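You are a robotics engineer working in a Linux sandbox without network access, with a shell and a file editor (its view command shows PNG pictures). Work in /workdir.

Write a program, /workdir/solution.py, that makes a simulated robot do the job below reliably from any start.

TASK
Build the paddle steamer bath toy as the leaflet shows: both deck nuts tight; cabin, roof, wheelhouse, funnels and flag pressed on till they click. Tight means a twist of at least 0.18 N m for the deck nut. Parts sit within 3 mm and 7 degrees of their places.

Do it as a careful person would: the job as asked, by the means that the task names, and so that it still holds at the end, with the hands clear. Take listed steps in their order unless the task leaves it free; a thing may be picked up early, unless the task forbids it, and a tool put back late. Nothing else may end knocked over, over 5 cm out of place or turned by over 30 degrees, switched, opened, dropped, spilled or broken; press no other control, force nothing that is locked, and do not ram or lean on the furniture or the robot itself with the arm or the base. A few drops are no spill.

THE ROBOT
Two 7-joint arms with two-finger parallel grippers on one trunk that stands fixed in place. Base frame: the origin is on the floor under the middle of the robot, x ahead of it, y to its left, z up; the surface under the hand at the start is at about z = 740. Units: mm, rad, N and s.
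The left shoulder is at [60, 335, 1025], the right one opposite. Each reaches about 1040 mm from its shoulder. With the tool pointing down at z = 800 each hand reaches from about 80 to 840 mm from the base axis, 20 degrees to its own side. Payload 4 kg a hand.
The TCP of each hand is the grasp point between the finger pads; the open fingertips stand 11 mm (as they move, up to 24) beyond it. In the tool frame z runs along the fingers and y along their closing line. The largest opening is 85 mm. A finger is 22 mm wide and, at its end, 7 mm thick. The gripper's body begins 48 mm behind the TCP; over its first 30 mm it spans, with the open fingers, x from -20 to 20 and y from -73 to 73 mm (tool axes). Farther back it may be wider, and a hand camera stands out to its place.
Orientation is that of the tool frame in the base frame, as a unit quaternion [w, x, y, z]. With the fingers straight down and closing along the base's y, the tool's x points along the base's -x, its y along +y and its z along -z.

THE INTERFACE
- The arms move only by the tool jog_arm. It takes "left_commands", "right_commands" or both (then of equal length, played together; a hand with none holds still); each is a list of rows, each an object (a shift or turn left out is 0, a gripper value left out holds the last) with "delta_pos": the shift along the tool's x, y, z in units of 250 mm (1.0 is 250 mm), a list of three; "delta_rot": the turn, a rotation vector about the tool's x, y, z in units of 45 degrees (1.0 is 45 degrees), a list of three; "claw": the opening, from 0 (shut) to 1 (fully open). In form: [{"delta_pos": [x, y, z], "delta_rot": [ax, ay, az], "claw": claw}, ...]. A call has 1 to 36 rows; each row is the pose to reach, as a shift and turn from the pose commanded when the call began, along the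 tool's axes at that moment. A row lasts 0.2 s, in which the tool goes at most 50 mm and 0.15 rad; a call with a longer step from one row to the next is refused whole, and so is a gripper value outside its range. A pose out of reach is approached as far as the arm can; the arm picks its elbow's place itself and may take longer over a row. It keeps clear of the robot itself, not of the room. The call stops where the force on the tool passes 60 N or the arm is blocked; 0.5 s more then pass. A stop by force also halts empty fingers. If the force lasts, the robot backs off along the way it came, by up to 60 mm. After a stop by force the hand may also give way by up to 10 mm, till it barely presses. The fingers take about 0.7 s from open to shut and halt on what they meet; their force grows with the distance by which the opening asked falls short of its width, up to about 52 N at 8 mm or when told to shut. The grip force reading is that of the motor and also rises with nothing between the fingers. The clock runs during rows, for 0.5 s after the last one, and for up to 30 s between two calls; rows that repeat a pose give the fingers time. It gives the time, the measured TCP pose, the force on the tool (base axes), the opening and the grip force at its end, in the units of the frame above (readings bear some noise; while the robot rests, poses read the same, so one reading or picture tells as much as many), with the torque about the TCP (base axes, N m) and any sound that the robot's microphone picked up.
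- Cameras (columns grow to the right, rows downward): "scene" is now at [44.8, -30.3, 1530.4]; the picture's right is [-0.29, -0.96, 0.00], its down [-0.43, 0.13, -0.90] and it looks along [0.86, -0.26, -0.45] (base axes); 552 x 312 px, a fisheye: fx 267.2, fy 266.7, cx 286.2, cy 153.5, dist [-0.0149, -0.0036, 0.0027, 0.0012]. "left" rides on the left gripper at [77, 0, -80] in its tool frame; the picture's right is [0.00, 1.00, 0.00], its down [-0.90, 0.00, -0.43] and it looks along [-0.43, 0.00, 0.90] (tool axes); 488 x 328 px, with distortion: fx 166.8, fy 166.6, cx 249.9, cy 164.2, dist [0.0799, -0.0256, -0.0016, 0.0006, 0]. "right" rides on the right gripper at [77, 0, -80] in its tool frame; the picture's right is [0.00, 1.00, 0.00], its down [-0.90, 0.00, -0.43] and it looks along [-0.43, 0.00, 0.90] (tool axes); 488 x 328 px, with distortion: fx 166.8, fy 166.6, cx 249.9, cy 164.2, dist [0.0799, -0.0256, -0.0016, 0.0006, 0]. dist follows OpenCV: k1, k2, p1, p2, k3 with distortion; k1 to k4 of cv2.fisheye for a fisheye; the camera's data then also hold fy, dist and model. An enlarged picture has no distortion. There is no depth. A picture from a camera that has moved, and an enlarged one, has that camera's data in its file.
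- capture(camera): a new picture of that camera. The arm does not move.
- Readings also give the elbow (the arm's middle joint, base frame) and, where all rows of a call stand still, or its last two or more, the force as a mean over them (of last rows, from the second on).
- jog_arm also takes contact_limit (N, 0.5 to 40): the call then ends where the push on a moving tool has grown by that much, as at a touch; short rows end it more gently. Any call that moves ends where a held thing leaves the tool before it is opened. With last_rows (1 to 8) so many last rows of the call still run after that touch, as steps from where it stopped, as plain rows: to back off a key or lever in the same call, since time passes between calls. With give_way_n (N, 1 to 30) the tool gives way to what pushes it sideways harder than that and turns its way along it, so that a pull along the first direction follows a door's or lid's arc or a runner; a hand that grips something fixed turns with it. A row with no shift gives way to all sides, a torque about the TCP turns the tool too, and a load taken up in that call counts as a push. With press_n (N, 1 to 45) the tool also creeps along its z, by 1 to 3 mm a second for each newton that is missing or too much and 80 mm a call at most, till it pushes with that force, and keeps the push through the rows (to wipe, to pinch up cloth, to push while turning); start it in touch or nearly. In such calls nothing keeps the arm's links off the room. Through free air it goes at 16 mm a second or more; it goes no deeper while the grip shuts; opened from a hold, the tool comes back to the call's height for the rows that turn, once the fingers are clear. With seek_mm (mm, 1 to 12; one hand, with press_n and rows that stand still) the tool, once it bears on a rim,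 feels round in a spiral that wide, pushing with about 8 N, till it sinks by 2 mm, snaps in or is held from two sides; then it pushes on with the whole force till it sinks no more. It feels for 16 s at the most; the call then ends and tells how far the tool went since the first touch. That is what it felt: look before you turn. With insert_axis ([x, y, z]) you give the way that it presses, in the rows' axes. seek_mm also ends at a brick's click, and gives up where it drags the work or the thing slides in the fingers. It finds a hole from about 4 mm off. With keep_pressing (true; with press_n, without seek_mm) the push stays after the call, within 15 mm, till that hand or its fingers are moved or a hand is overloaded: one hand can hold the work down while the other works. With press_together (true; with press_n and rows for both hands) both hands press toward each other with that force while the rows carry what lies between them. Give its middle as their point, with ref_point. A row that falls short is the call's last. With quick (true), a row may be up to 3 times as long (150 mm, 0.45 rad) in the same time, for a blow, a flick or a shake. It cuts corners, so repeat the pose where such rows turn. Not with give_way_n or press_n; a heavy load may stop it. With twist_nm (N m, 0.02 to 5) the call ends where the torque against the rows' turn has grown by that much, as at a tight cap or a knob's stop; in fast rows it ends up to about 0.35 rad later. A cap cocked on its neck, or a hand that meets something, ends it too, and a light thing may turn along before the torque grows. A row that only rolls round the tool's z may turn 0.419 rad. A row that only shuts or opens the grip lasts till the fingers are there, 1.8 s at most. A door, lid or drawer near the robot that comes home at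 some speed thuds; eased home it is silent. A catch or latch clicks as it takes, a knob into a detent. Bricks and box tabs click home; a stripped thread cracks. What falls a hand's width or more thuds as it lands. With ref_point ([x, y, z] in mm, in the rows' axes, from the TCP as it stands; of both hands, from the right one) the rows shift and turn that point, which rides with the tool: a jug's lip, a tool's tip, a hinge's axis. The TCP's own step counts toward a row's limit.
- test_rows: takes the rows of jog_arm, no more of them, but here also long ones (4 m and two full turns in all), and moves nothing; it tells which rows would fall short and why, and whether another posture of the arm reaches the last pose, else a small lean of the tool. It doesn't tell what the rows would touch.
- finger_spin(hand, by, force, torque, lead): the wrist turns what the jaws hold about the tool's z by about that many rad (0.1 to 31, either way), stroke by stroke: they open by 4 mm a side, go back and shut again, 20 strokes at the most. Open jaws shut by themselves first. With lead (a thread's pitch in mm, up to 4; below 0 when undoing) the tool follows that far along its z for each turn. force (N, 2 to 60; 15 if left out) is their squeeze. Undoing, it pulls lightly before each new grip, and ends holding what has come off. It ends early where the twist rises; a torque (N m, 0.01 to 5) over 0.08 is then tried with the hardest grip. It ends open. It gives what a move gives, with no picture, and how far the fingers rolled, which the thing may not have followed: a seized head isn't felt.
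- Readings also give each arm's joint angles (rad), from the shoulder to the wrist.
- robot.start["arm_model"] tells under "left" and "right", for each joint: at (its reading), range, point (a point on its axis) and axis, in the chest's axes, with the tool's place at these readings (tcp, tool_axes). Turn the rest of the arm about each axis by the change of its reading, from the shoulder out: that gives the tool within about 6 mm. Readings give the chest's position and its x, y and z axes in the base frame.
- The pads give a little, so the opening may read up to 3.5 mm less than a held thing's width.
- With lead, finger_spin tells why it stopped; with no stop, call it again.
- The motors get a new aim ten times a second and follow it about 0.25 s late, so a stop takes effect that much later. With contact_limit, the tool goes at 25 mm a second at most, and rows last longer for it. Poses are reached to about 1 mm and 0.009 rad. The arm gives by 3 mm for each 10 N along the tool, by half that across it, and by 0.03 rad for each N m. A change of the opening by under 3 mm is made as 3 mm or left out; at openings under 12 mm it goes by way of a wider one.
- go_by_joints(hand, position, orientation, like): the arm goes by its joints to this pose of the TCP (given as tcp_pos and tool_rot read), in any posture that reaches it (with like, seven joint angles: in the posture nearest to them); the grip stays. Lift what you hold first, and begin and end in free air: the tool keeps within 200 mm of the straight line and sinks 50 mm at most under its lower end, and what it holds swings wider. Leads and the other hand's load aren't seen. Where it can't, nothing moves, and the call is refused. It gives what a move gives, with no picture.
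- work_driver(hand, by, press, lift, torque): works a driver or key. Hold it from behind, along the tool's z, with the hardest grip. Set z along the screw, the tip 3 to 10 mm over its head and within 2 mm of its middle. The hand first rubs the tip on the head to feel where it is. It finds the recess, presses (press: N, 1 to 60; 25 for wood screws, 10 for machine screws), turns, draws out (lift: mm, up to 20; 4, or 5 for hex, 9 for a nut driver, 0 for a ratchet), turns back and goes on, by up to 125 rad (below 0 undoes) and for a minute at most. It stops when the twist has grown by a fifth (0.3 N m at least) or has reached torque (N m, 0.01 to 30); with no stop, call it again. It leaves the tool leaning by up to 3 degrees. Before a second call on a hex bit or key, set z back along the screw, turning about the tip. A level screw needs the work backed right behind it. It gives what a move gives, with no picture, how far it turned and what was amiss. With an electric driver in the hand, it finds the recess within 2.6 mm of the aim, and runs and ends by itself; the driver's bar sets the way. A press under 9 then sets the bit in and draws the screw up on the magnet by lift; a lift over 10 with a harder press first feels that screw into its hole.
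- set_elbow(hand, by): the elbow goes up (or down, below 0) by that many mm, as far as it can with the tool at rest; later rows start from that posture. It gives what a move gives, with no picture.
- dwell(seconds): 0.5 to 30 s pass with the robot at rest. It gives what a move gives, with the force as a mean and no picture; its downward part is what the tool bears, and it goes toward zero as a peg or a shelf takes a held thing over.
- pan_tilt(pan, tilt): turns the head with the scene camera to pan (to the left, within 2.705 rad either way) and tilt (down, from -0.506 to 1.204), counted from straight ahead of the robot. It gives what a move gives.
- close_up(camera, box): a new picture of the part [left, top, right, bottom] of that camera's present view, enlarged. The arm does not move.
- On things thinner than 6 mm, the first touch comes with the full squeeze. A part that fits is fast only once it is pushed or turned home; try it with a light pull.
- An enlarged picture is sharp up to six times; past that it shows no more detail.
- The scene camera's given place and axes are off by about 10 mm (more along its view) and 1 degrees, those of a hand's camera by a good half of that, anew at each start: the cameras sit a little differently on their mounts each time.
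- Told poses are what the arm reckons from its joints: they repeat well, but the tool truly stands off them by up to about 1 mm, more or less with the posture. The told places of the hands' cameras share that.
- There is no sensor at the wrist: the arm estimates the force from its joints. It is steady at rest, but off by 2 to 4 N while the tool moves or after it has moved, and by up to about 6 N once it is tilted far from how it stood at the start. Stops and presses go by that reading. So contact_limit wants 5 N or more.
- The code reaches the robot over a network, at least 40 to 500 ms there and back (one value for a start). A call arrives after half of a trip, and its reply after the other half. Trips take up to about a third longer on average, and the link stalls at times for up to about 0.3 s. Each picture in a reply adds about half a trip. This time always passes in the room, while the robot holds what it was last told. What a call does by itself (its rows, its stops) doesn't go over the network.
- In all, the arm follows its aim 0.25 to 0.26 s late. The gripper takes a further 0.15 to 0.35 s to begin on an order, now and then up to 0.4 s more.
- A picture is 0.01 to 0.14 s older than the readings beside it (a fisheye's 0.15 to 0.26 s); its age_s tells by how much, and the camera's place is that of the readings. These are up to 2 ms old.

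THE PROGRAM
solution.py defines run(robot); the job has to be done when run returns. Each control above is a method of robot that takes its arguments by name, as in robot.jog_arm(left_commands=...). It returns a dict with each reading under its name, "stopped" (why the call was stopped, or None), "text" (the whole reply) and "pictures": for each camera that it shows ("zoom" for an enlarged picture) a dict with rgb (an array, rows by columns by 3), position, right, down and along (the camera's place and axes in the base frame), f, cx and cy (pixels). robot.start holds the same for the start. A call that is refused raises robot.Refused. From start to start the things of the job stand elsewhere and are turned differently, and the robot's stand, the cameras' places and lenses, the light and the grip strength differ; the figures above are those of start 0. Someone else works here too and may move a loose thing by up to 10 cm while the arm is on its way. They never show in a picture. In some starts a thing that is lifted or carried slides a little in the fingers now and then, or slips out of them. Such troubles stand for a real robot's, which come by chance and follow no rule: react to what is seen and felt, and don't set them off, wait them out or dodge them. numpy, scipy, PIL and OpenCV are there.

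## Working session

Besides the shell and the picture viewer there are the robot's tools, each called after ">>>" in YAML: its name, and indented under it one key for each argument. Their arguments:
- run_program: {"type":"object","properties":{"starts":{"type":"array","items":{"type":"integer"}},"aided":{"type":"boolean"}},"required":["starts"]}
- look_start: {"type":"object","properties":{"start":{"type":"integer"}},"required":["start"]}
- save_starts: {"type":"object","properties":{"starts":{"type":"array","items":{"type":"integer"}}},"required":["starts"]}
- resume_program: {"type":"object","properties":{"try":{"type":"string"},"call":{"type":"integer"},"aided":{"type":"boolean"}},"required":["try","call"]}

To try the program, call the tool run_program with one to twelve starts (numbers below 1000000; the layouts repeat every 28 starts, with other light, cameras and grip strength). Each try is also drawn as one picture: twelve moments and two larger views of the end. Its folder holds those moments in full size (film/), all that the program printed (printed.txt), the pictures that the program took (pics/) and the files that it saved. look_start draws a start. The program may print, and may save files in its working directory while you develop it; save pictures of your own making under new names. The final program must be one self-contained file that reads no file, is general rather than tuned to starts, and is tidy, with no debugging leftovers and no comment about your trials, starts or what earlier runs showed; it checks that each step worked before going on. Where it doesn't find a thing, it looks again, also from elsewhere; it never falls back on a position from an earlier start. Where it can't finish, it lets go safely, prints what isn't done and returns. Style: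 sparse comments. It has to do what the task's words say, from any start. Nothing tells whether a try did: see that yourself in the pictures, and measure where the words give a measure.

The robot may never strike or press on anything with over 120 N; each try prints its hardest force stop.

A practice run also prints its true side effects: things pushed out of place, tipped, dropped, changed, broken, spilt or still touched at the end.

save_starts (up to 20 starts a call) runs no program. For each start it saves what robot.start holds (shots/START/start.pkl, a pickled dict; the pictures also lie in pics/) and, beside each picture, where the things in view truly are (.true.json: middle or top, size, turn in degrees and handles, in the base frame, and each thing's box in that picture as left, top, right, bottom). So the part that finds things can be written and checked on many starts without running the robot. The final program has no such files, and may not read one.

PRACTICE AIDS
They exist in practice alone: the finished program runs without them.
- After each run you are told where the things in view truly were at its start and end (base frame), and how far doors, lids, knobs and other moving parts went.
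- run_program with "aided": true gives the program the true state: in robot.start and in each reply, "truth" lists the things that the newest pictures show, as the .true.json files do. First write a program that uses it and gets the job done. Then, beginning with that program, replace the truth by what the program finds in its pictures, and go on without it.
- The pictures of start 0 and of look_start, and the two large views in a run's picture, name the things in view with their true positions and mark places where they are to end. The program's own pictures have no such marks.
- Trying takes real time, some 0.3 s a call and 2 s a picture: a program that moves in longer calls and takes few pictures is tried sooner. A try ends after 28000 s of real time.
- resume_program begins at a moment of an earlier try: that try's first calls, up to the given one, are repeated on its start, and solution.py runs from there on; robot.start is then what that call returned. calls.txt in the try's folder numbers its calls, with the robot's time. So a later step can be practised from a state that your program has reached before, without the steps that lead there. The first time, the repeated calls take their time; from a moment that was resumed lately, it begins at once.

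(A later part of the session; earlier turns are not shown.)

```bash
cd /workdir; cat src/f_work.py
```

```text
# ---------------------------------------------------------------- looking and carrying

FAINT_FIT, FAIR_FIT, SURE_FIT = 0.2, 0.4, 0.55
TABLE_TINT = (0.995, 1.045, 0.96)
TRIES = 8


def fit_held(kind, pose, view, origin):
    """Fits a part in the fingers. It may have slid the way gravity pulls now, or pulled at the lift."""
    def attempt(axes, slide, slack):
        # A round socket may have rolled between the pads.
        roll = 8 * np.abs(pose[:3, 2] @ axes[:3, :3]) * (kind in (FLAG, RUDDER))
        fit = Fit(kind.model, shift(*-slide * axes[:3, 2]) @ pose, [view], slack + np.r_[0, 0, 0, roll], 3,
                  pivot=np.c_[axes[:, :3], view.tool @ [0, 0, 15, 1]])
        drift = apply(fit.pose - pose, kind.model.centre) @ axes[:3, :3]
        return fit.score - 0.1 * (1 + norm(drift[:2]) if slide else norm(drift)), fit

    attempts = [attempt(view.tool, 0, (1, 1, 0.5, 0.3, 0.5, 0.3) if origin.grasp.final else (2, 2, 2, 4, 2, 4))]
    attempts += [attempt(axes, slide, (0.3, 0.3, 4, 0.3, 0.3, 0.3)) for axes in (np.eye(4), pose @ inv(origin.target)) for slide in (-3, 4, 8)]
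    return max(attempts, key=lambda pair: pair[0])[1]


def fit_fallen(bench, part, views, region):
    """The best fit to several views for a part at any height, lying flat or leaning, or None."""
    kind, others = part.kind, bench.things(part)
    pieces = bench.things(part, bench.boat) + [(built.model, bench.boat.pose @ place) for built, place in bench.built]
    fits = []
    for view, floor in itertools.product(views, bench.top + np.arange(2, 100, 11)):
        lookalikes = [(model, pose) for model, pose in pieces
                      if model.solids[0][0] == kind.paint and apply(pose, model.corners)[:, 2].max() > floor + 3]
        found = search(view, kind, region, lambda _: floor, lookalikes)
        if found:
            fits.append(Fit(kind.model, found.pose, views, (10, 10, 10, 15, 15, 15), 8, others))
    nudges = [turn(degrees) for turn in (rx, ry, rz) for degrees in (15, -15)]
    fits = [fit.improved(nudges) for fit in sorted(fits, key=lambda fit: fit.merit)[-5:]]
    fits = [fit for fit in fits if all(model.clearance(pose, apply(fit.pose, kind.model.cloud), 0) > -9 for model, pose in others)]
    return max(fits, key=lambda fit: fit.merit, default=None)


class Worker:
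    def __init__(self, robot):
        self.link = Link(robot)
        self.arms = left, right = Arm(self.link, "left"), Arm(self.link, "right")
        left.other, right.other = right, left
        self.head = Camera(self.link, "scene")
        self.glances = itertools.cycle([(0.0, 0.83), (0.1, 0.8), (-0.1, 0.86)])
        self.sides = itertools.cycle([0, 50, -50])
        self.bench = Bench()

    def get_ready(self):
        """Calibrates the three cameras on the hull and finds everything on the table."""
        bench = self.bench = Bench()
        pan, tilt = next(self.glances)
        self.link("pan_tilt", pan=pan, tilt=tilt)
        for arm in self.arms:
            arm.swing_to(arm.parking)
        picture = self.panorama()
        self.head.balance(self.head.view(picture), grid(range(540, 860, 10), range(-560, 561, 10), [bench.top]), TABLE_TINT)
        if not self.spot(self.head.view(picture), bench.leaflet, FAINT_FIT):
            raise Setback("the leaflet is not in sight")
        if not self.spot(self.head.view(picture), bench.boat, FAINT_FIT):
            raise Setback("the hull is not in sight")
        seen = bench.boat.pose
        for arm in self.arms[::-1]:
            self.calibrate(arm)
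        picture = self.panorama()
        self.calibrate_head(self.head.view(picture), seen)
        self.find_table(self.head.view(picture))
        self.take_stock(self.head.view(picture))
        self.find([part for part in bench.loose if part.pose is None])

    def panorama(self):
        for arm in self.arms:
            self.park(arm)
        lens = self.head.lens
        return stitch([self.head.picture(np.array([lens["cx"] + aside, lens["cy"]]), np.array([60, 60])) for aside in (0, -108, 108)], 1150)

    @staticmethod
    def vantage(arm, point, spin=0):
        facing = shift(*point) @ rz(heading(point - arm.shoulder))
        return arm.within_reach(facing @ shift(-95 + abs(spin) / 2, 0, 130) @ ry(-18) @ rz(spin * arm.side) @ rx(180))

    def calibrate(self, arm):
        """Finds how the hand's camera sits on its mount by viewing the hull from three sides."""
        bench, boat = self.bench, self.bench.boat
        sights = []
        for spin in (80, 0, -80):
            self.travel(arm, self.vantage(arm, boat.centre, spin))
            if not sights:
                table = grid(boat.centre[0] + np.arange(-150, 150, 8), boat.centre[1] + np.arange(-150, 150, 8), [bench.top])
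                arm.camera.balance(arm.look(table), table[HULL.model.distance(apply(inv(boat.pose), table)) > 50], TABLE_TINT)
            view = arm.look(boat.corners, 20 if sights else 45)
            if not self.spot(view, boat, FAINT_FIT, boat.centre, 150):
                raise Setback("the hull is not where it was")
            ray = unit(boat.centre - view.pose[:3, 3])
            fit = max((Fit(HULL.model, shift(*depth * ray) @ pose, [view], (10, 10, 25, 2, 2, 2), reach, pivot=view.pose)
                       for pose in (boat.pose, HULL.settled(boat.pose, bench.top))
                       for depth, reach in ((0, 3), (0, 14), (-14, 14), (14, 14))), key=lambda f: f.score)
            sights.append((view, inv(view.pose) @ fit.pose))
        arm.measure_bracket([view for view, _ in sights])
        corners = box(-140, 140, -45, 45, 0, 60)

        def misfit(v):
            hull = apply(shift(*v[6:9]) @ rz(v[9]), corners)
            errors = [apply(view.told @ twist(v) @ seen, corners) - hull for view, seen in sights]
            return np.r_[np.ravel(errors) / 2, v[:6] / [8, 8, 15, 0.02, 0.02, 0.02], v[8] - bench.top]

        v = least_squares(misfit, np.r_[np.zeros(6), boat.pose[:3, 3], heading(boat.pose[:3, 0])], x_scale="jac").x
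        note("mount", arm.name, arm.bracket[:3, 3], twist(v), shift(*v[6:9]) @ rz(v[9]), "rms", 2 * np.std(misfit(v)[:-7]), arm.camera.gains)  # DEV
        if np.std(misfit(v)[:-7]) > 0.6:
            raise Setback("the views of the hull don't agree")
        arm.camera.mount, boat.pose = twist(v), shift(*v[6:9]) @ rz(v[9])

    def calibrate_head(self, view, seen):
        """Corrects the head's camera so that it sees the hull where the hands do."""
        bench, boat = self.bench, self.bench.boat
        fit = search(view, HULL, bench.area, lambda _: bench.top, bench.things(boat), [seen])
        if not fit or not alike(fit.pose, seen, 6, 2):
            raise Setback("the hull has moved")
        turn = np.cross(*unit(view.local(np.array([boat.centre, apply(seen, HULL.model.centre)]))))
        guess = view.pose @ twist(np.r_[0, 0, 0, turn]) @ inv(view.pose) @ boat.pose
        fit = Fit(HULL.model, guess, [view], (10, 10, 25, 1, 1, 1.5), 10, pivot=view.pose)
        self.head.mount = inv(view.told) @ boat.pose @ inv(fit.pose) @ view.pose
        note("head", self.head.mount, self.head.gains, fit.score)  # DEV

    def find_table(self, view):
        """Finds the wooden edging at the front and the sides."""
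        bench = self.bench
        for side, across, along in ((0, range(620, 420, -2), range(-400, 401, 40)),
                                    (2, range(-400, -780, -2), range(540, 1200, 20)), (3, range(400, 780, 2), range(540, 1200, 20))):
            strip = grid(across, along, [bench.top])[:, [1, 0, 2] if side else [0, 1, 2]]
            colours = sample(view.rgb, view.project(strip).reshape(len(across), -1, 2))
            wood = np.median(colours @ [1, -1, 0] / (colours.max(2) + 20), 1) > 0.06
            if wood.any():
                bench.area[side] = across[np.argmax(wood)]

    def take_stock(self, view):
        bench = self.bench
        for part in [bench.leaflet, *bench.trays]:
            self.spot(view, part, FAINT_FIT)
        for part in bench.loose:
            if part.kind is MAST and bench.trays[0].pose is not None:
                part.pose = bench.trays[0].pose @ shift(*MAST_HOLDER, TRAY_FLOOR)
            if not self.spot(view, part, SURE_FIT):
                part.pose = None

    def spot(self, view, part, least, place=None, radius=None):
        """Looks for a part in a view, all over the table or within radius of a place."""
        bench = self.bench
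        region = square(place, radius) if radius else bench.area
        fit = search(view, part.kind, region, bench.floor if part in bench.loose else lambda _: bench.top, bench.things(part),
                     [] if part.pose is None else [part.pose])
        note("spot", part.kind.name, *([fit.score, fit.share, fit.pose] if fit else []))  # DEV
        if not fit or fit.score * ramp(fit.share, 0, 0.5) < least:
            return False
        if part is bench.boat and part.pose is not None:
            bench.move_boat(fit.pose)
        part.pose = fit.pose if part.pose is None else part.kind.nearest(fit.pose, part.pose)
        return True

    def search_around(self, arm, part, place, radius):
        """An enlarged view of the part if it lies within radius of the place. Otherwise it counts as lost."""
        if self.spot(arm.look(place[None], radius + part.kind.model.radius), part, FAIR_FIT, place, radius):
            view = arm.look(part.corners, 30)
            if self.spot(view, part, FAIR_FIT, part.centre, 30):
                return view
        part.pose = None
        return None

    def search_on_top(self, part, place, radius):
        """Looks from two sides for a part that may have fallen onto something."""
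        place = np.r_[place[:2], self.bench.top + 45]
        views = [self.come_to_see(place, spin).look(place[None], radius + part.kind.model.radius) for spin in (50, -50)]
        fit = fit_fallen(self.bench, part, views, square(place, radius))
        _fallen(self.bench, part, views, square(place, radius), fit)  # DEV
        if fit and fit.merit > FAIR_FIT:
            part.pose = fit.pose

    def come_to_see(self, place, spin=0):
        arm = min(self.arms, key=lambda arm: norm(place - arm.shoulder))
        self.travel(arm, self.clear_above(arm, self.vantage(arm, place, spin)))
        return arm

    def find(self, parts):
        """Looks for lost parts with the hands' cameras: where they fell, where the head's suggests, and all over the table."""
        bench = self.bench
        for part in parts:
            for place, radius in ((part.lost_at, 70), (bench.boat.centre, 150)):
                if part.pose is None and part.lost_at is not None:
                    self.search_on_top(part, place, radius)
        parts = [part for part in parts if part.pose is None]
        if not parts:
            return
        view = self.head.view(self.panorama())
        fits = [(part, search(view, part.kind, bench.area, bench.floor, bench.things(part))) for part in parts]
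        stations = [([part], apply(fit.pose, part.kind.model.centre), 50) for part, fit in fits if fit]
        stations += [(parts, np.array([bench.area[0] + x, bench.area[2:].mean() + y, bench.top + 20]), 150)
                     for y in (-440, -220, 0, 220, 440) for x in (110, 340)]
        for wanted, place, radius in stations:
            for part in wanted:
                if part.pose is None:
                    self.search_around(self.come_to_see(place), part, place, radius)

    def inspect(self, arm, part):
        """Measures a part and what lies around it from close by."""
        bench = self.bench
        view = arm.look(part.corners, 45)
        for other in [*bench.trays, *bench.loose]:
            if other is not part and other.pose is not None and view.shows(apply(other.pose, other.kind.model.points)).mean() > 0.08:
                fit = Fit(other.kind.model, other.pose, [view], (3, 3, 0.3, 0.1, 0.1, 2), 5, bench.things(other))
                if fit.score > 0.5 and (fit.share > 0.4 or other in bench.trays):
                    other.pose = fit.pose
        if not self.spot(view, part, FAIR_FIT, part.centre, 40):
            view = self.search_around(arm, part, part.centre, 130)
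            if not view:
                raise Setback(f"the {part.kind.name} is not where it was")
        self.refine(part, [view])
        return view

    def refine(self, part, views):
        """Fits a part both as lying flat and as leaning on something, and keeps what fits clearly better."""
        model, others = part.kind.model, self.bench.things(part)
        flat = Fit(model, part.kind.settled(part.pose, self.bench.floor(part.centre)), views, (4, 4, 0.8, 0.2, 0.2, 5), 3, others)
        leaning = Fit(model, part.pose, views, (4, 4, 2, 8, 8, 5), 3, others)
        part.pose = (leaning if leaning.merit > flat.merit + 0.1 else flat).pose
        note("refine", part.kind.name, flat.score, flat.pose, leaning.score, leaning.pose)  # DEV

    def sight_boat(self, arm):
        bench, boat = self.bench, self.bench.boat
        if arm.part:
            arm.part.pose = arm.tool @ arm.hold
        for least in (SURE_FIT, 0.33):
            view = arm.look(boat.corners)
            fit = Fit(boat.kind.model, boat.kind.settled(boat.pose, bench.top), [view], (4, 4, 0.5, 0.2, 0.2, 2), 5, bench.things(boat))
            fit = fit.improved([shift(*offset) for offset in ring(7, 0, sides=6)] + [rz(4), rz(-4)], 0.6)
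            note("sight", fit.score, fit.share, fit.change, fit.pose)  # DEV
            if fit.score > least:
                bench.move_boat(fit.pose)
                return view
            self.spot(arm.look(boat.corners, 110), boat, FAINT_FIT, boat.centre, 140)
        raise Setback("the boat is not where it was")

    def in_the_clear(self, arm, tools):
        cloud = self.bench.cloud(arm.part)
        cloud = cloud[cloud[:, 2] > self.bench.top + 28]
        if arm.part:
            bodies = [(arm.shape, np.eye(4)), (arm.part.kind.model, arm.hold)]
        else:
            bodies = [(gripper(opening), np.eye(4)) for opening in (WIDE_OPEN, 40, 10)]
        return all(apply(tool @ at, model.corners)[:, 2].min() > self.bench.top + 45 and model.clearance(tool @ at, cloud, 15) >= 15
                   for tool in tools for model, at in bodies)

    def clear_above(self, arm, tool):
        tools = (arm.within_reach(shift(z=z) @ tool) for z in range(0, 200, 20))
        return next((tool for tool in tools if self.in_the_clear(arm, [tool])), arm.drawn_back(tool))

    def route(self, arm, goal):
        """Stops that lead over everything on the table."""
        for height in min(arm.tool[2, 3], goal[2, 3]) + np.arange(0, 260, 20):
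            stops = [arm.within_reach(shift(z=max(0, height - end[2, 3])) @ end) for end in (arm.tool, goal)]
            if self.in_the_clear(arm, arm.path(*stops, pace=25)):
                break
        return [*stops, goal]

    def widest(self, tool, opening):
        """How far the fingers are free to open there, from that opening on."""
        cloud = self.bench.cloud()
        for wider in range(10, WIDE_OPEN + 1, 15):
            if wider > opening and gripper(wider).clearance(tool, cloud, 10) < 10:
                break
            opening = max(opening, wider)
        return opening

    def travel(self, arm, goal, least_opening=0):
        if goal is not arm.parking and not arm.other.steadying:
            self.park(arm.other)
        opening = arm.opening if arm.part else self.widest(goal, least_opening)
        if alike(goal, arm.tool, 15, 12) and opening > arm.opening - 3:
            return arm.glide(goal)
        stops = self.route(arm, goal)
        if not arm.can_follow(arm.path(arm.tool, *stops)):
            arm.glide(*self.route(arm, arm.drawn_back(arm.tool)))
            arm.swing_to(arm.drawn_back(goal))
            stops = self.route(arm, goal)
        if abs(opening - arm.opening) > 3 and not arm.part:
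            arm.glide(*stops[:-1])
            arm.grip(opening)
            stops = [goal]
        arm.glide(*stops, pace=22 if arm.part else 45)
        if not alike(goal, arm.tool, 8, 4):
            arm.glide(goal)
        if not alike(goal, arm.tool, 8, 4):
            raise Setback(f"the {arm.name} arm fell short")

    def park(self, arm):
        if not alike(arm.tool, arm.parking, 30, 30):
            self.travel(arm, arm.parking)

    def close_in(self, part, plan, measure):
        """Brings the fingers to a part, measuring and planning afresh until the plan holds."""
        view = goal = move = planned_for = None
        for looks in range(8):
            last = move
            if looks < 2 or not alike(part.pose, planned_for, 1.5, 4):
                move, planned_for = plan(), part.pose
            if not move:
                if not any(arm.steadying for arm in self.arms):
                    measure(self.come_to_see(part.centre, next(self.sides)))
                raise Setback(f"there is no clear way to the {part.kind.name}")
            if view and (move.cost > last.cost + 1 or not alike(part.pose @ move.grasp.tool, goal, np.inf, 30)):
                part.failed_grasps.append(goal)
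            arm, goal = move.arm, part.pose @ move.grasp.tool
            note("plan", part.kind.name, arm.name, move.final, move.cost, move.grasp.width, move.opening, move.release, arm._chart(goal), arm._chart(move.target @ move.grasp.tool))  # DEV
            if view and alike(shift(z=HOVER) @ goal, arm.tool, 15, 12):
                break
            part.failed_grasps.append(goal)
            self.travel(arm, shift(z=HOVER) @ goal, move.opening)
            part.failed_grasps.pop()
            view = measure(arm)
        else:
            raise Setback(f"no plan for the {part.kind.name} holds")
        arm.grip(move.opening if move.grasp.width else 0)
        arm.glide(arm.tool @ inv(view.tool) @ shift(z=35) @ goal)
        on_floor = apply(goal, gripper(move.grasp.width).corners)[:, 2].min() < self.bench.floor(part.centre) + 2.8
        gone = arm.feel([0, 0, -35 - 5 * on_floor], 7)
        # Setting off can upset the force reading enough to pass for a touch.
        if gone < 2:
            gone += arm.feel([0, 0, gone - 35 - 5 * on_floor], 10)
        if gone < 31.5:
            part.failed_grasps.append(goal)
            raise Setback(f"the fingers met something above the {part.kind.name}")
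        return move, view

    def take(self, part, move, tool):
        arm = move.arm
        arm.grip(0)
        note("off", inv(tool) @ part.pose @ move.grasp.tool)  # DEV
        if abs(arm.opening - move.grasp.width) > 4 or arm.opening < 2:
            part.failed_grasps.append(tool)
            raise Setback(f"the fingers missed the {part.kind.name}")
        slip = untwist(inv(tool) @ part.pose @ move.grasp.tool)
        arm.part, arm.hold = part, twist(slip * [1, 0, 1, 0, 1, 0]) @ inv(move.grasp.tool)
        arm.way_back = move._replace(target=part.pose, release=move.opening)

    def pick(self, part, choose):
        """Lifts a part off the table with the move that choose gets from a planner."""
        if part.pose is None:
            self.find([part])
        if part.pose is None:
            raise Setback(f"the {part.kind.name} is nowhere to be seen")
        planner = functools.partial(Planner, self.bench, self.arms, part)
        measure = self.sight_boat if part is self.bench.boat else lambda arm: self.inspect(arm, part)
        move, view = self.close_in(part, lambda: choose(planner()) or choose(planner(may_brush=True)), measure)
        close = move.arm.look(part.corners)
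        self.refine(part, [view, close])
        self.take(part, move, close.tool)
        move.arm.rise(HOVER)
        return move

    def weigh_up(self, arm, below=0):
        """Measures how the part sits in the fingers. The view also shows that many mm below it."""
        part = arm.part
        if arm.opening < 2:
            raise Setback(f"the {part.kind.name} has slipped out")
        part.pose = arm.tool @ arm.hold
        view = arm.look(np.vstack([part.corners, part.corners - [0, 0, below]]))
        fit = fit_held(part.kind, view.tool @ arm.hold, view, arm.way_back)
        _keep(fit)  # DEV
        note("hold", fit.score, fit.share, inv(view.tool @ shift(z=15)) @ fit.pose @ inv(arm.hold) @ shift(z=15))  # DEV
        arm.hold, part.pose = inv(view.tool) @ fit.pose, fit.pose
        return view

    def let_go(self, arm, opening):
        arm.ease_off()
        if arm.part:
            arm.part.pose = arm.tool @ arm.hold
        arm.grip(opening)
        arm.part, arm.hold, arm.steadying = None, None, False
        arm.rise(HOVER)
        arm.grip(self.widest(arm.tool, opening))

    def put_down(self, move):
        arm = move.arm
        self.travel(arm, shift(z=HOVER) @ move.target @ move.grasp.tool)
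        self.weigh_up(arm)
        arm.glide(shift(z=25) @ move.target @ inv(arm.hold), pace=20)
        if arm.feel([0, 0, -28], 6) < 18:
            arm.press(10, seek_mm=3)
        self.let_go(arm, move.release)

    def put_back(self, arm):
        """Returns the held part to where it was taken, feeling its way down from high above."""
        move = arm.way_back
        over = shift(z=HOVER) @ move.target @ move.grasp.tool
        arm.part.failed_grasps.append(over)
        arm.rise(HOVER)
        self.travel(arm, arm.within_reach(shift(z=90) @ over))
        for force in (8, 12):
            arm.feel((over - arm.tool)[:3, 3], force)
            if alike(arm.tool, over, 10, 5):
                return self.put_down(move)
        return self.let_go(arm, move.release)

    def recover(self):
        """Frees both hands."""
        for arm in sorted(self.arms, key=lambda a: a.steadying):
            part = arm.part
            if part and part.seat is None and arm.grip(0) > 2:
                self.put_back(arm)
            elif part is self.bench.boat:
                arm.part, part.pose = None, HULL.settled(arm.tool @ arm.hold, self.bench.top)
            elif part and part.seat is None:
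                arm.part, part.pose = None, arm.tool @ arm.hold
                part.lose()
            if arm.opening < WIDE_OPEN - 3 or arm.read("wrist_force")[2] > 7:
                self.let_go(arm, min(arm.opening + 6, WIDE_OPEN))

    def persist(self, action):
        for tries_left in range(TRIES)[::-1]:
            try:
                self.recover()
                return action()
            except Setback as setback:
                if not tries_left:
                    raise
                print(f"Trying again: {setback}")
```

```bash
cd /workdir; cat src/g_build.py
```

```text
# ---------------------------------------------------------------- building

NUT_TWIST, NUT_PITCH = 0.27, 1.25
CATCHES = sum(step.fastening == "click" for step in STEPS)


class Builder(Worker):
    def berth_hull(self):
        """Moves the hull to where both arms can work on it, clearing that place first."""
        bench = self.bench
        berths = bench.berths(*self.arms)
        for part in bench.in_the_way(berths[0][0]):
            move = self.pick(part, lambda planner: planner.off(berths[0][0]))
            self.put_down(move)
            self.inspect(move.arm, part)
        berths = [berth for berth in berths if not bench.in_the_way(berth[0])]
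        move = self.pick(bench.boat, lambda planner: planner.towards(berths))
        self.put_down(move)
        self.sight_boat(move.arm)
        if not alike(bench.boat.pose, move.target, 10, 5):
            raise Setback("the hull is off its berth")
        bench.berth = bench.boat.pose

    def slide_back(self):
        """Slides the boat back to its berth without lifting it."""
        bench, boat = self.bench, self.bench.boat
        move, _ = self.close_in(boat, lambda: Planner(bench, self.arms, boat, 45).straight_to(bench.berth), self.sight_boat)
        arm = move.arm
        if abs(arm.grip(0) - move.grasp.width) < 4:
            goal = bench.berth @ inv(boat.pose) @ arm.tool
            arm.jog(arm.path(arm.tool, shift(z=(arm.tool - goal)[2, 3]) @ goal, pace=8))
            bench.move_boat(bench.berth)
        self.let_go(arm, move.release)
        self.sight_boat(arm)

    def find_seat(self, arm, part, step, view):
        """Measures the boat, then the part that takes the new one, and returns the new one's place."""
        bench = self.bench
        boat = apply(bench.boat.pose, bench.boat.kind.model.points)
        views = [view, arm.look(boat[norm((boat - (bench.boat.pose @ step.place)[:3, 3])[:, :2], axis=1) < 75])]
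        fit = Fit(bench.boat.kind.model, bench.boat.pose, views, (0.5, 0.5, 0.15, 0.05, 0.05, 0.2), 2, bench.things(bench.boat))
        note("boat", fit.score, fit.share, fit.change)  # DEV
        bench.move_boat(fit.pose)
        others = bench.things(bench.boat) + [(kind.model, fit.pose @ place) for kind, place in bench.built if kind is not step.host]
        host = fit.pose @ bench.place_of(step.host)
        tilt, reach = (1.5, 3) if step.host is MAST else (0.05, 1.5)
        task = views, (0.3, 0.3, 0.1, tilt, tilt, 0.3), reach, others, host
        fit = Fit(step.host.model, host, *task)
        if step.host is MAST:
            # The mast has play in its socket, and a held part may hide most of it.
            leaning = Fit(MAST.model, host @ bench.mast_lean, *task)
            fit = leaning if leaning.score > fit.score + 0.2 else fit
            if fit.score > 0.75 and fit.share > 0.05:
                bench.mast_lean = inv(host) @ fit.pose
        note("host", fit.score, fit.share, fit.change)  # DEV
        return part.kind.matched(fit.pose @ inv(bench.place_of(step.host)) @ step.place, part.pose)

    def come_over(self, arm, step, place):
        """Carries the held part to above a place in the boat's frame, wherever the boat has got to."""
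        boat = self.bench.boat
        # From straight above, the deck would hide the hull.
        stop = shift(*boat.pose[:3, :2] @ [-90, -105] * (step.kind is DECK)) @ boat.pose @ place
        self.travel(arm, shift(z=min(step.entry + 30, 58)) @ stop @ inv(arm.hold))
        self.sight_boat(arm)
        arm.glide(shift(*(boat.pose @ place - stop)[:2, 3]) @ arm.tool, pace=20)

    def line_up(self, arm, step, aim):
        """Brings the held part just over its place, aim mm aside. Returns the place and the height above it."""
        part = arm.part
        for enough in (0.28, 0.28, 0.28, 0.35, 0.45, 0.6, 0.9, 1.5):
            seat = self.find_seat(arm, part, step, self.weigh_up(arm, 12))
            askew = heading((inv(seat) @ part.pose)[:3, 0])
            goal = shift(*aim[:2], step.entry + 3) @ seat @ rz(askew if step.askew and abs(askew) > 7 else 0)
            error = apply(goal, part.kind.model.corners) - part.corners
            miss = norm(error[:, :2], axis=1).mean()
            note("error", error.mean(0), miss)  # DEV
            if miss < enough and abs(error[:, 2].mean()) < 2:
                return seat, step.entry + 3 - error[:, 2].mean()
            tool = goal @ inv(part.pose) @ arm.tool
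            if not alike(tool, arm.tool, 200, 25):
                break
            arm.glide(shift(z=max(12, arm.tool[2, 3] - tool[2, 3])) @ tool, tool, pace=8)
        raise Setback(f"the {part.kind.name} doesn't line up")

    def insert(self, move, step):
        """Lowers the held part into its place, feeling for it if it lands on an edge, and lets go."""
        arm, part, place = move.arm, move.arm.part, inv(self.bench.boat.pose) @ move.target
        spare = step.entry - 3 if step.fastening == "screw" else min(0.6 * step.entry, 5)
        for aim in [np.zeros(3), *ring(0.8, 0, sides=3)]:
            self.come_over(arm, step, place)
            seat, height = self.line_up(arm, step, aim)
            bottom = arm.tool[2, 3] - height + (8 if move.target[2, 3] > seat[2, 3] + 4 else 0)
            self.link.clicked = False
            arm.feel([0, 0, bottom - 2 - arm.tool[2, 3]], 8)
            note("LEFT", step.kind.name, arm.tool[2, 3] - bottom)  # DEV
            if arm.tool[2, 3] > bottom + spare:
                arm.feel([0, 0, bottom - 8 - arm.tool[2, 3]], 12)
            if arm.tool[2, 3] > bottom + spare:
                arm.look(part.corners, 15)  # DEV
                arm.press(12, seek_mm=5 if aim.any() else 3)
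                note("SOUGHT", step.kind.name, arm.tool[2, 3] - bottom)  # DEV
            if arm.tool[2, 3] < bottom + spare:
                if step.fastening == "click" and lean(arm.tool) > 145 and alike(arm.tool @ arm.hold, seat, 15, 3.5):
                    arm.press(20)
                    note("PRESSED", step.kind.name, arm.tool[2, 3] - bottom)  # DEV
                part.seat, part.fast = seat, step.fastening == "click" and self.link.clicked
                return self.let_go(arm, move.release)
            arm.rise(step.entry)
        raise Setback(f"the {part.kind.name} doesn't go in")

    def bring(self, part, step):
        seat = self.bench.boat.pose @ step.place
        targets = [(seat, 0)] + [(seat @ askew, 2 + turn_between(askew, np.eye(4)) / 180) for askew in step.askew]
        for _ in range(4):
            move = self.pick(part, lambda planner: planner.towards(targets))
            if move.final:
                break
            self.put_down(move)
            self.inspect(move.arm, part)
        else:
            raise Setback(f"no grasp brings the {part.kind.name} to its place")
        self.insert(move, step)
        return move.arm

    def gauge(self, arm, part, step):
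        """Measures a part that sits on the boat, and its place."""
        if part.kind is DECK:
            # The deck comes first, as it decides how much of the hull shows.
            part.pose = Fit(DECK.model, part.pose, [arm.look(part.corners, 15)], (4, 4, 1, 1, 1, 2), 6).pose
        self.sight_boat(arm)
        view = arm.look(part.corners, 15)
        part.seat = self.find_seat(arm, part, step, view)
        guess = shift(*(part.seat - part.pose)[:2, 3]) @ part.pose
        fit = Fit(part.kind.model, guess, [view], (0.5, 0.5, 3, 1, 1, 8), 4, self.bench.things(part), shift(*guess[:3, 3]))
        fit = fit.improved([shift(z=z) for z in (-8, -4, 4)] + [rz(a) for a in (-30, -15, 15, 30) if step.askew], 0.7)
        note("RESULT", step.kind.name, fit.score, fit.share, inv(part.seat) @ part.kind.matched(fit.pose, part.seat))  # DEV
        if fit.score < 0.25 and not part.fast:
            part.lose()
            raise Setback(f"the {part.kind.name} is not on the boat")
        # A part that seems to sit lower than its place may be nearer to the camera than it looks.
        sight = unit(view.pose[:3, 3] - apply(fit.pose, part.kind.model.centre))
        nearer = shift(*sight * sight[2] * max(0, (part.seat - fit.pose)[2, 3])) @ fit.pose
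        part.pose = part.kind.matched(min(fit.pose, nearer, key=lambda pose: norm((pose - part.seat)[:2, 3])), part.seat)
        return view

    def right(self, part, step):
        """Takes a part on the boat from above, and turns and lowers it into its place."""
        def plan():
            askew = heading((inv(part.pose) @ part.seat)[:3, 0])
            part_way = [(part.pose @ rz(askew / n), 3 * n) for n in (2, 3) if step.askew and abs(askew) > 30]
            return Planner(self.bench, self.arms, part, 45).best(part.pose, [(part.seat, 0), *part_way])

        move, view = self.close_in(part, plan, lambda arm: self.gauge(arm, part, step))
        arm, height = move.arm, (part.pose - part.seat)[2, 3]
        self.take(part, move, arm.look(part.corners).tool)
        if not step.askew or height > step.entry - 2:
            part.seat = None
            arm.rise(step.entry + 10)
            self.insert(move, step)
            return arm
        pivot = part.pose[:3, 3]
        turn = arm.spin_to(about(pivot, rz(heading(move.target[:3, 0]) - heading(part.pose[:3, 0]))) @ arm.tool)
        self.link.clicked = False
        arm.jog([about(pivot, rz(a)) @ arm.tool for a in np.r_[np.linspace(0, turn, 3 + int(abs(turn) / 5)), turn]])
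        arm.feel([0, 0, -height - 3], 8)
        part.fast |= self.link.clicked
        self.let_go(arm, move.release)
        return arm

    def touch(self, arms, point, keep_off=()):
        """Sets the shut fingertips of one of the arms on a point, given in the boat's frame."""
        bench, spot = self.bench, Part(SPOT)

        def plan():
            spot.pose = shift(*apply(bench.boat.pose, point)) @ shift(z=8)
            return Planner(bench, arms, spot, keep_off=keep_off).straight_to(spot.pose)

        arm = self.close_in(spot, plan, self.sight_boat)[0].arm
        arm.feel([0, 0, -14], 6)
        return arm

    def press_on(self, kind, place):
        """Presses ever harder on top of a part, placed in the boat's frame, until there is a click."""
        self.link.clicked = False
        arm = self.touch(self.arms, apply(place, [0, 0, kind.model.corners[:, 2].max()]))
        for force in (20, 32, 45):
            if not self.link.clicked:
                arm.press(force)
        if not self.link.clicked:
            arm.deepen(9)
        self.let_go(arm, 0)
        return arm

    def press_home(self, part, step):
        arm = self.press_on(step.kind, inv(self.bench.boat.pose) @ part.pose)
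        part.fast = self.link.clicked
        return arm

    def screw_down(self, part, step):
        """One hand holds the far end of the boat down while the other turns the nut."""
        bench = self.bench
        far_end = [MAST_X, 0, 62] if step.place[0, 3] > 0 else [STUDS[1], 0, 62]
        helper = self.arms[0 if apply(bench.boat.pose, far_end)[1] > part.centre[1] else 1]
        sweep = lathe([(radius, z) for radius in (60, 100, 140) for z in range(80, 400, 15)]) + part.centre
        self.touch([helper], far_end, [sweep]).press(15, keep_pressing=True)
        helper.steadying, arm = True, helper.other
        self.close_in(part, lambda: Planner(bench, [arm], part, 4).straight_to(part.pose), lambda _: self.centre_nut(arm, part, step))
        lowest = (arm.tool + part.seat - part.pose)[2, 3] + 4
        for _ in range(24):
            # Opened wider or held lower, the fingers would sweep against the mast's socket.
            arm.jog([shift(z=max(0, lowest - arm.tool[2, 3])) @ arm.tool] * 4, 34)
            arm.wind_back()
            reply = self.link("finger_spin", hand=arm.name, by=3, force=20, torque=NUT_TWIST, lead=NUT_PITCH)
            if "stopped" in reply["text"]:
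                break
        part.fast = "rose to the torque" in reply["text"]
        if part.fast:
            part.pose = part.seat
        self.let_go(arm, arm.opening)
        self.let_go(helper, 0)
        return arm

    def centre_nut(self, arm, part, step):
        view = self.gauge(arm, part, step)
        part.pose = shift(*part.seat[:2, 3], part.pose[2, 3])
        return view

    def next_action(self, part, step, leeway):
        """What the part still needs, if anything."""
        if part.seat is None:
            return self.bring
        offset = inv(part.seat) @ part.pose
        aligned = abs(heading(offset[:3, 0])) < 3 + leeway
        straight = aligned and norm(offset[:2, 3]) < 2 + leeway and lean(offset) < 5.5 + leeway
        if step.fastening == "click" and part.fast:
            return self.right if step.askew and not aligned else None
        if offset[2, 3] < 2 + leeway and (part.fast if step.fastening else straight):
            return None
        if offset[2, 3] > step.entry - 1 or not step.fastening or step.askew and not aligned:
            return self.right
        return self.screw_down if step.fastening == "screw" else self.press_home

    def install(self, step):
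        part = min((p for p in self.bench.loose if p.kind is step.kind),
                   key=lambda p: (p.seat is None, p.lost_at is None, p.pose is None))
        for _ in range(7):
            if not alike(self.bench.boat.pose, self.bench.berth, 18, 8):
                self.slide_back()
            action = self.next_action(part, step, min(0.4 * part.handlings, 2.4))
            if not action:
                return self.bench.attach(part, step.place)
            part.handlings = 1 if part.seat is None else part.handlings + 1
            note("ACTION", action.__name__, part.kind.name, self.link.state["time"])  # DEV
            self.gauge(action(part, step), part, step)
        raise Setback(f"the {part.kind.name} doesn't settle in its place")

    def check_catches(self):
        """Presses the top parts once more if a catch was heard to let go."""
        for kind, place in self.bench.built:
            if self.link.catches < CATCHES and kind in (WHEELHOUSE, FUNNEL, FLAG):
                self.press_on(kind, place)
        if self.link.catches < CATCHES:
            raise Setback("a catch has let go")

    def stand_back(self):
        for arm in sorted(self.arms, key=lambda a: -a.tool[2, 3]):
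            self.park(arm)


def run(robot):
    builder = Builder(robot)
    jobs = [("setting up", builder.get_ready), ("hull", builder.berth_hull)]
    jobs += [(step.kind.name, functools.partial(builder.install, step)) for step in STEPS]
    jobs += [("last check of the catches", builder.check_catches)]
    jobs = resumed(builder, jobs)  # DEV
    try:
        while jobs:
            checkpoint(builder, len(jobs))  # DEV
            builder.persist(jobs[0][1])
            jobs.pop(0)
        print("The steamer is built.")
    except Exception as trouble:
        _log(_tb.format_exc())  # DEV
        print(f"Stopped: {trouble}. Not done: {', '.join(name for name, _ in jobs)}.")
    try:
        builder.persist(builder.stand_back)
    except Setback as setback:
        print(f"The hands are not clear: {setback}.")
```

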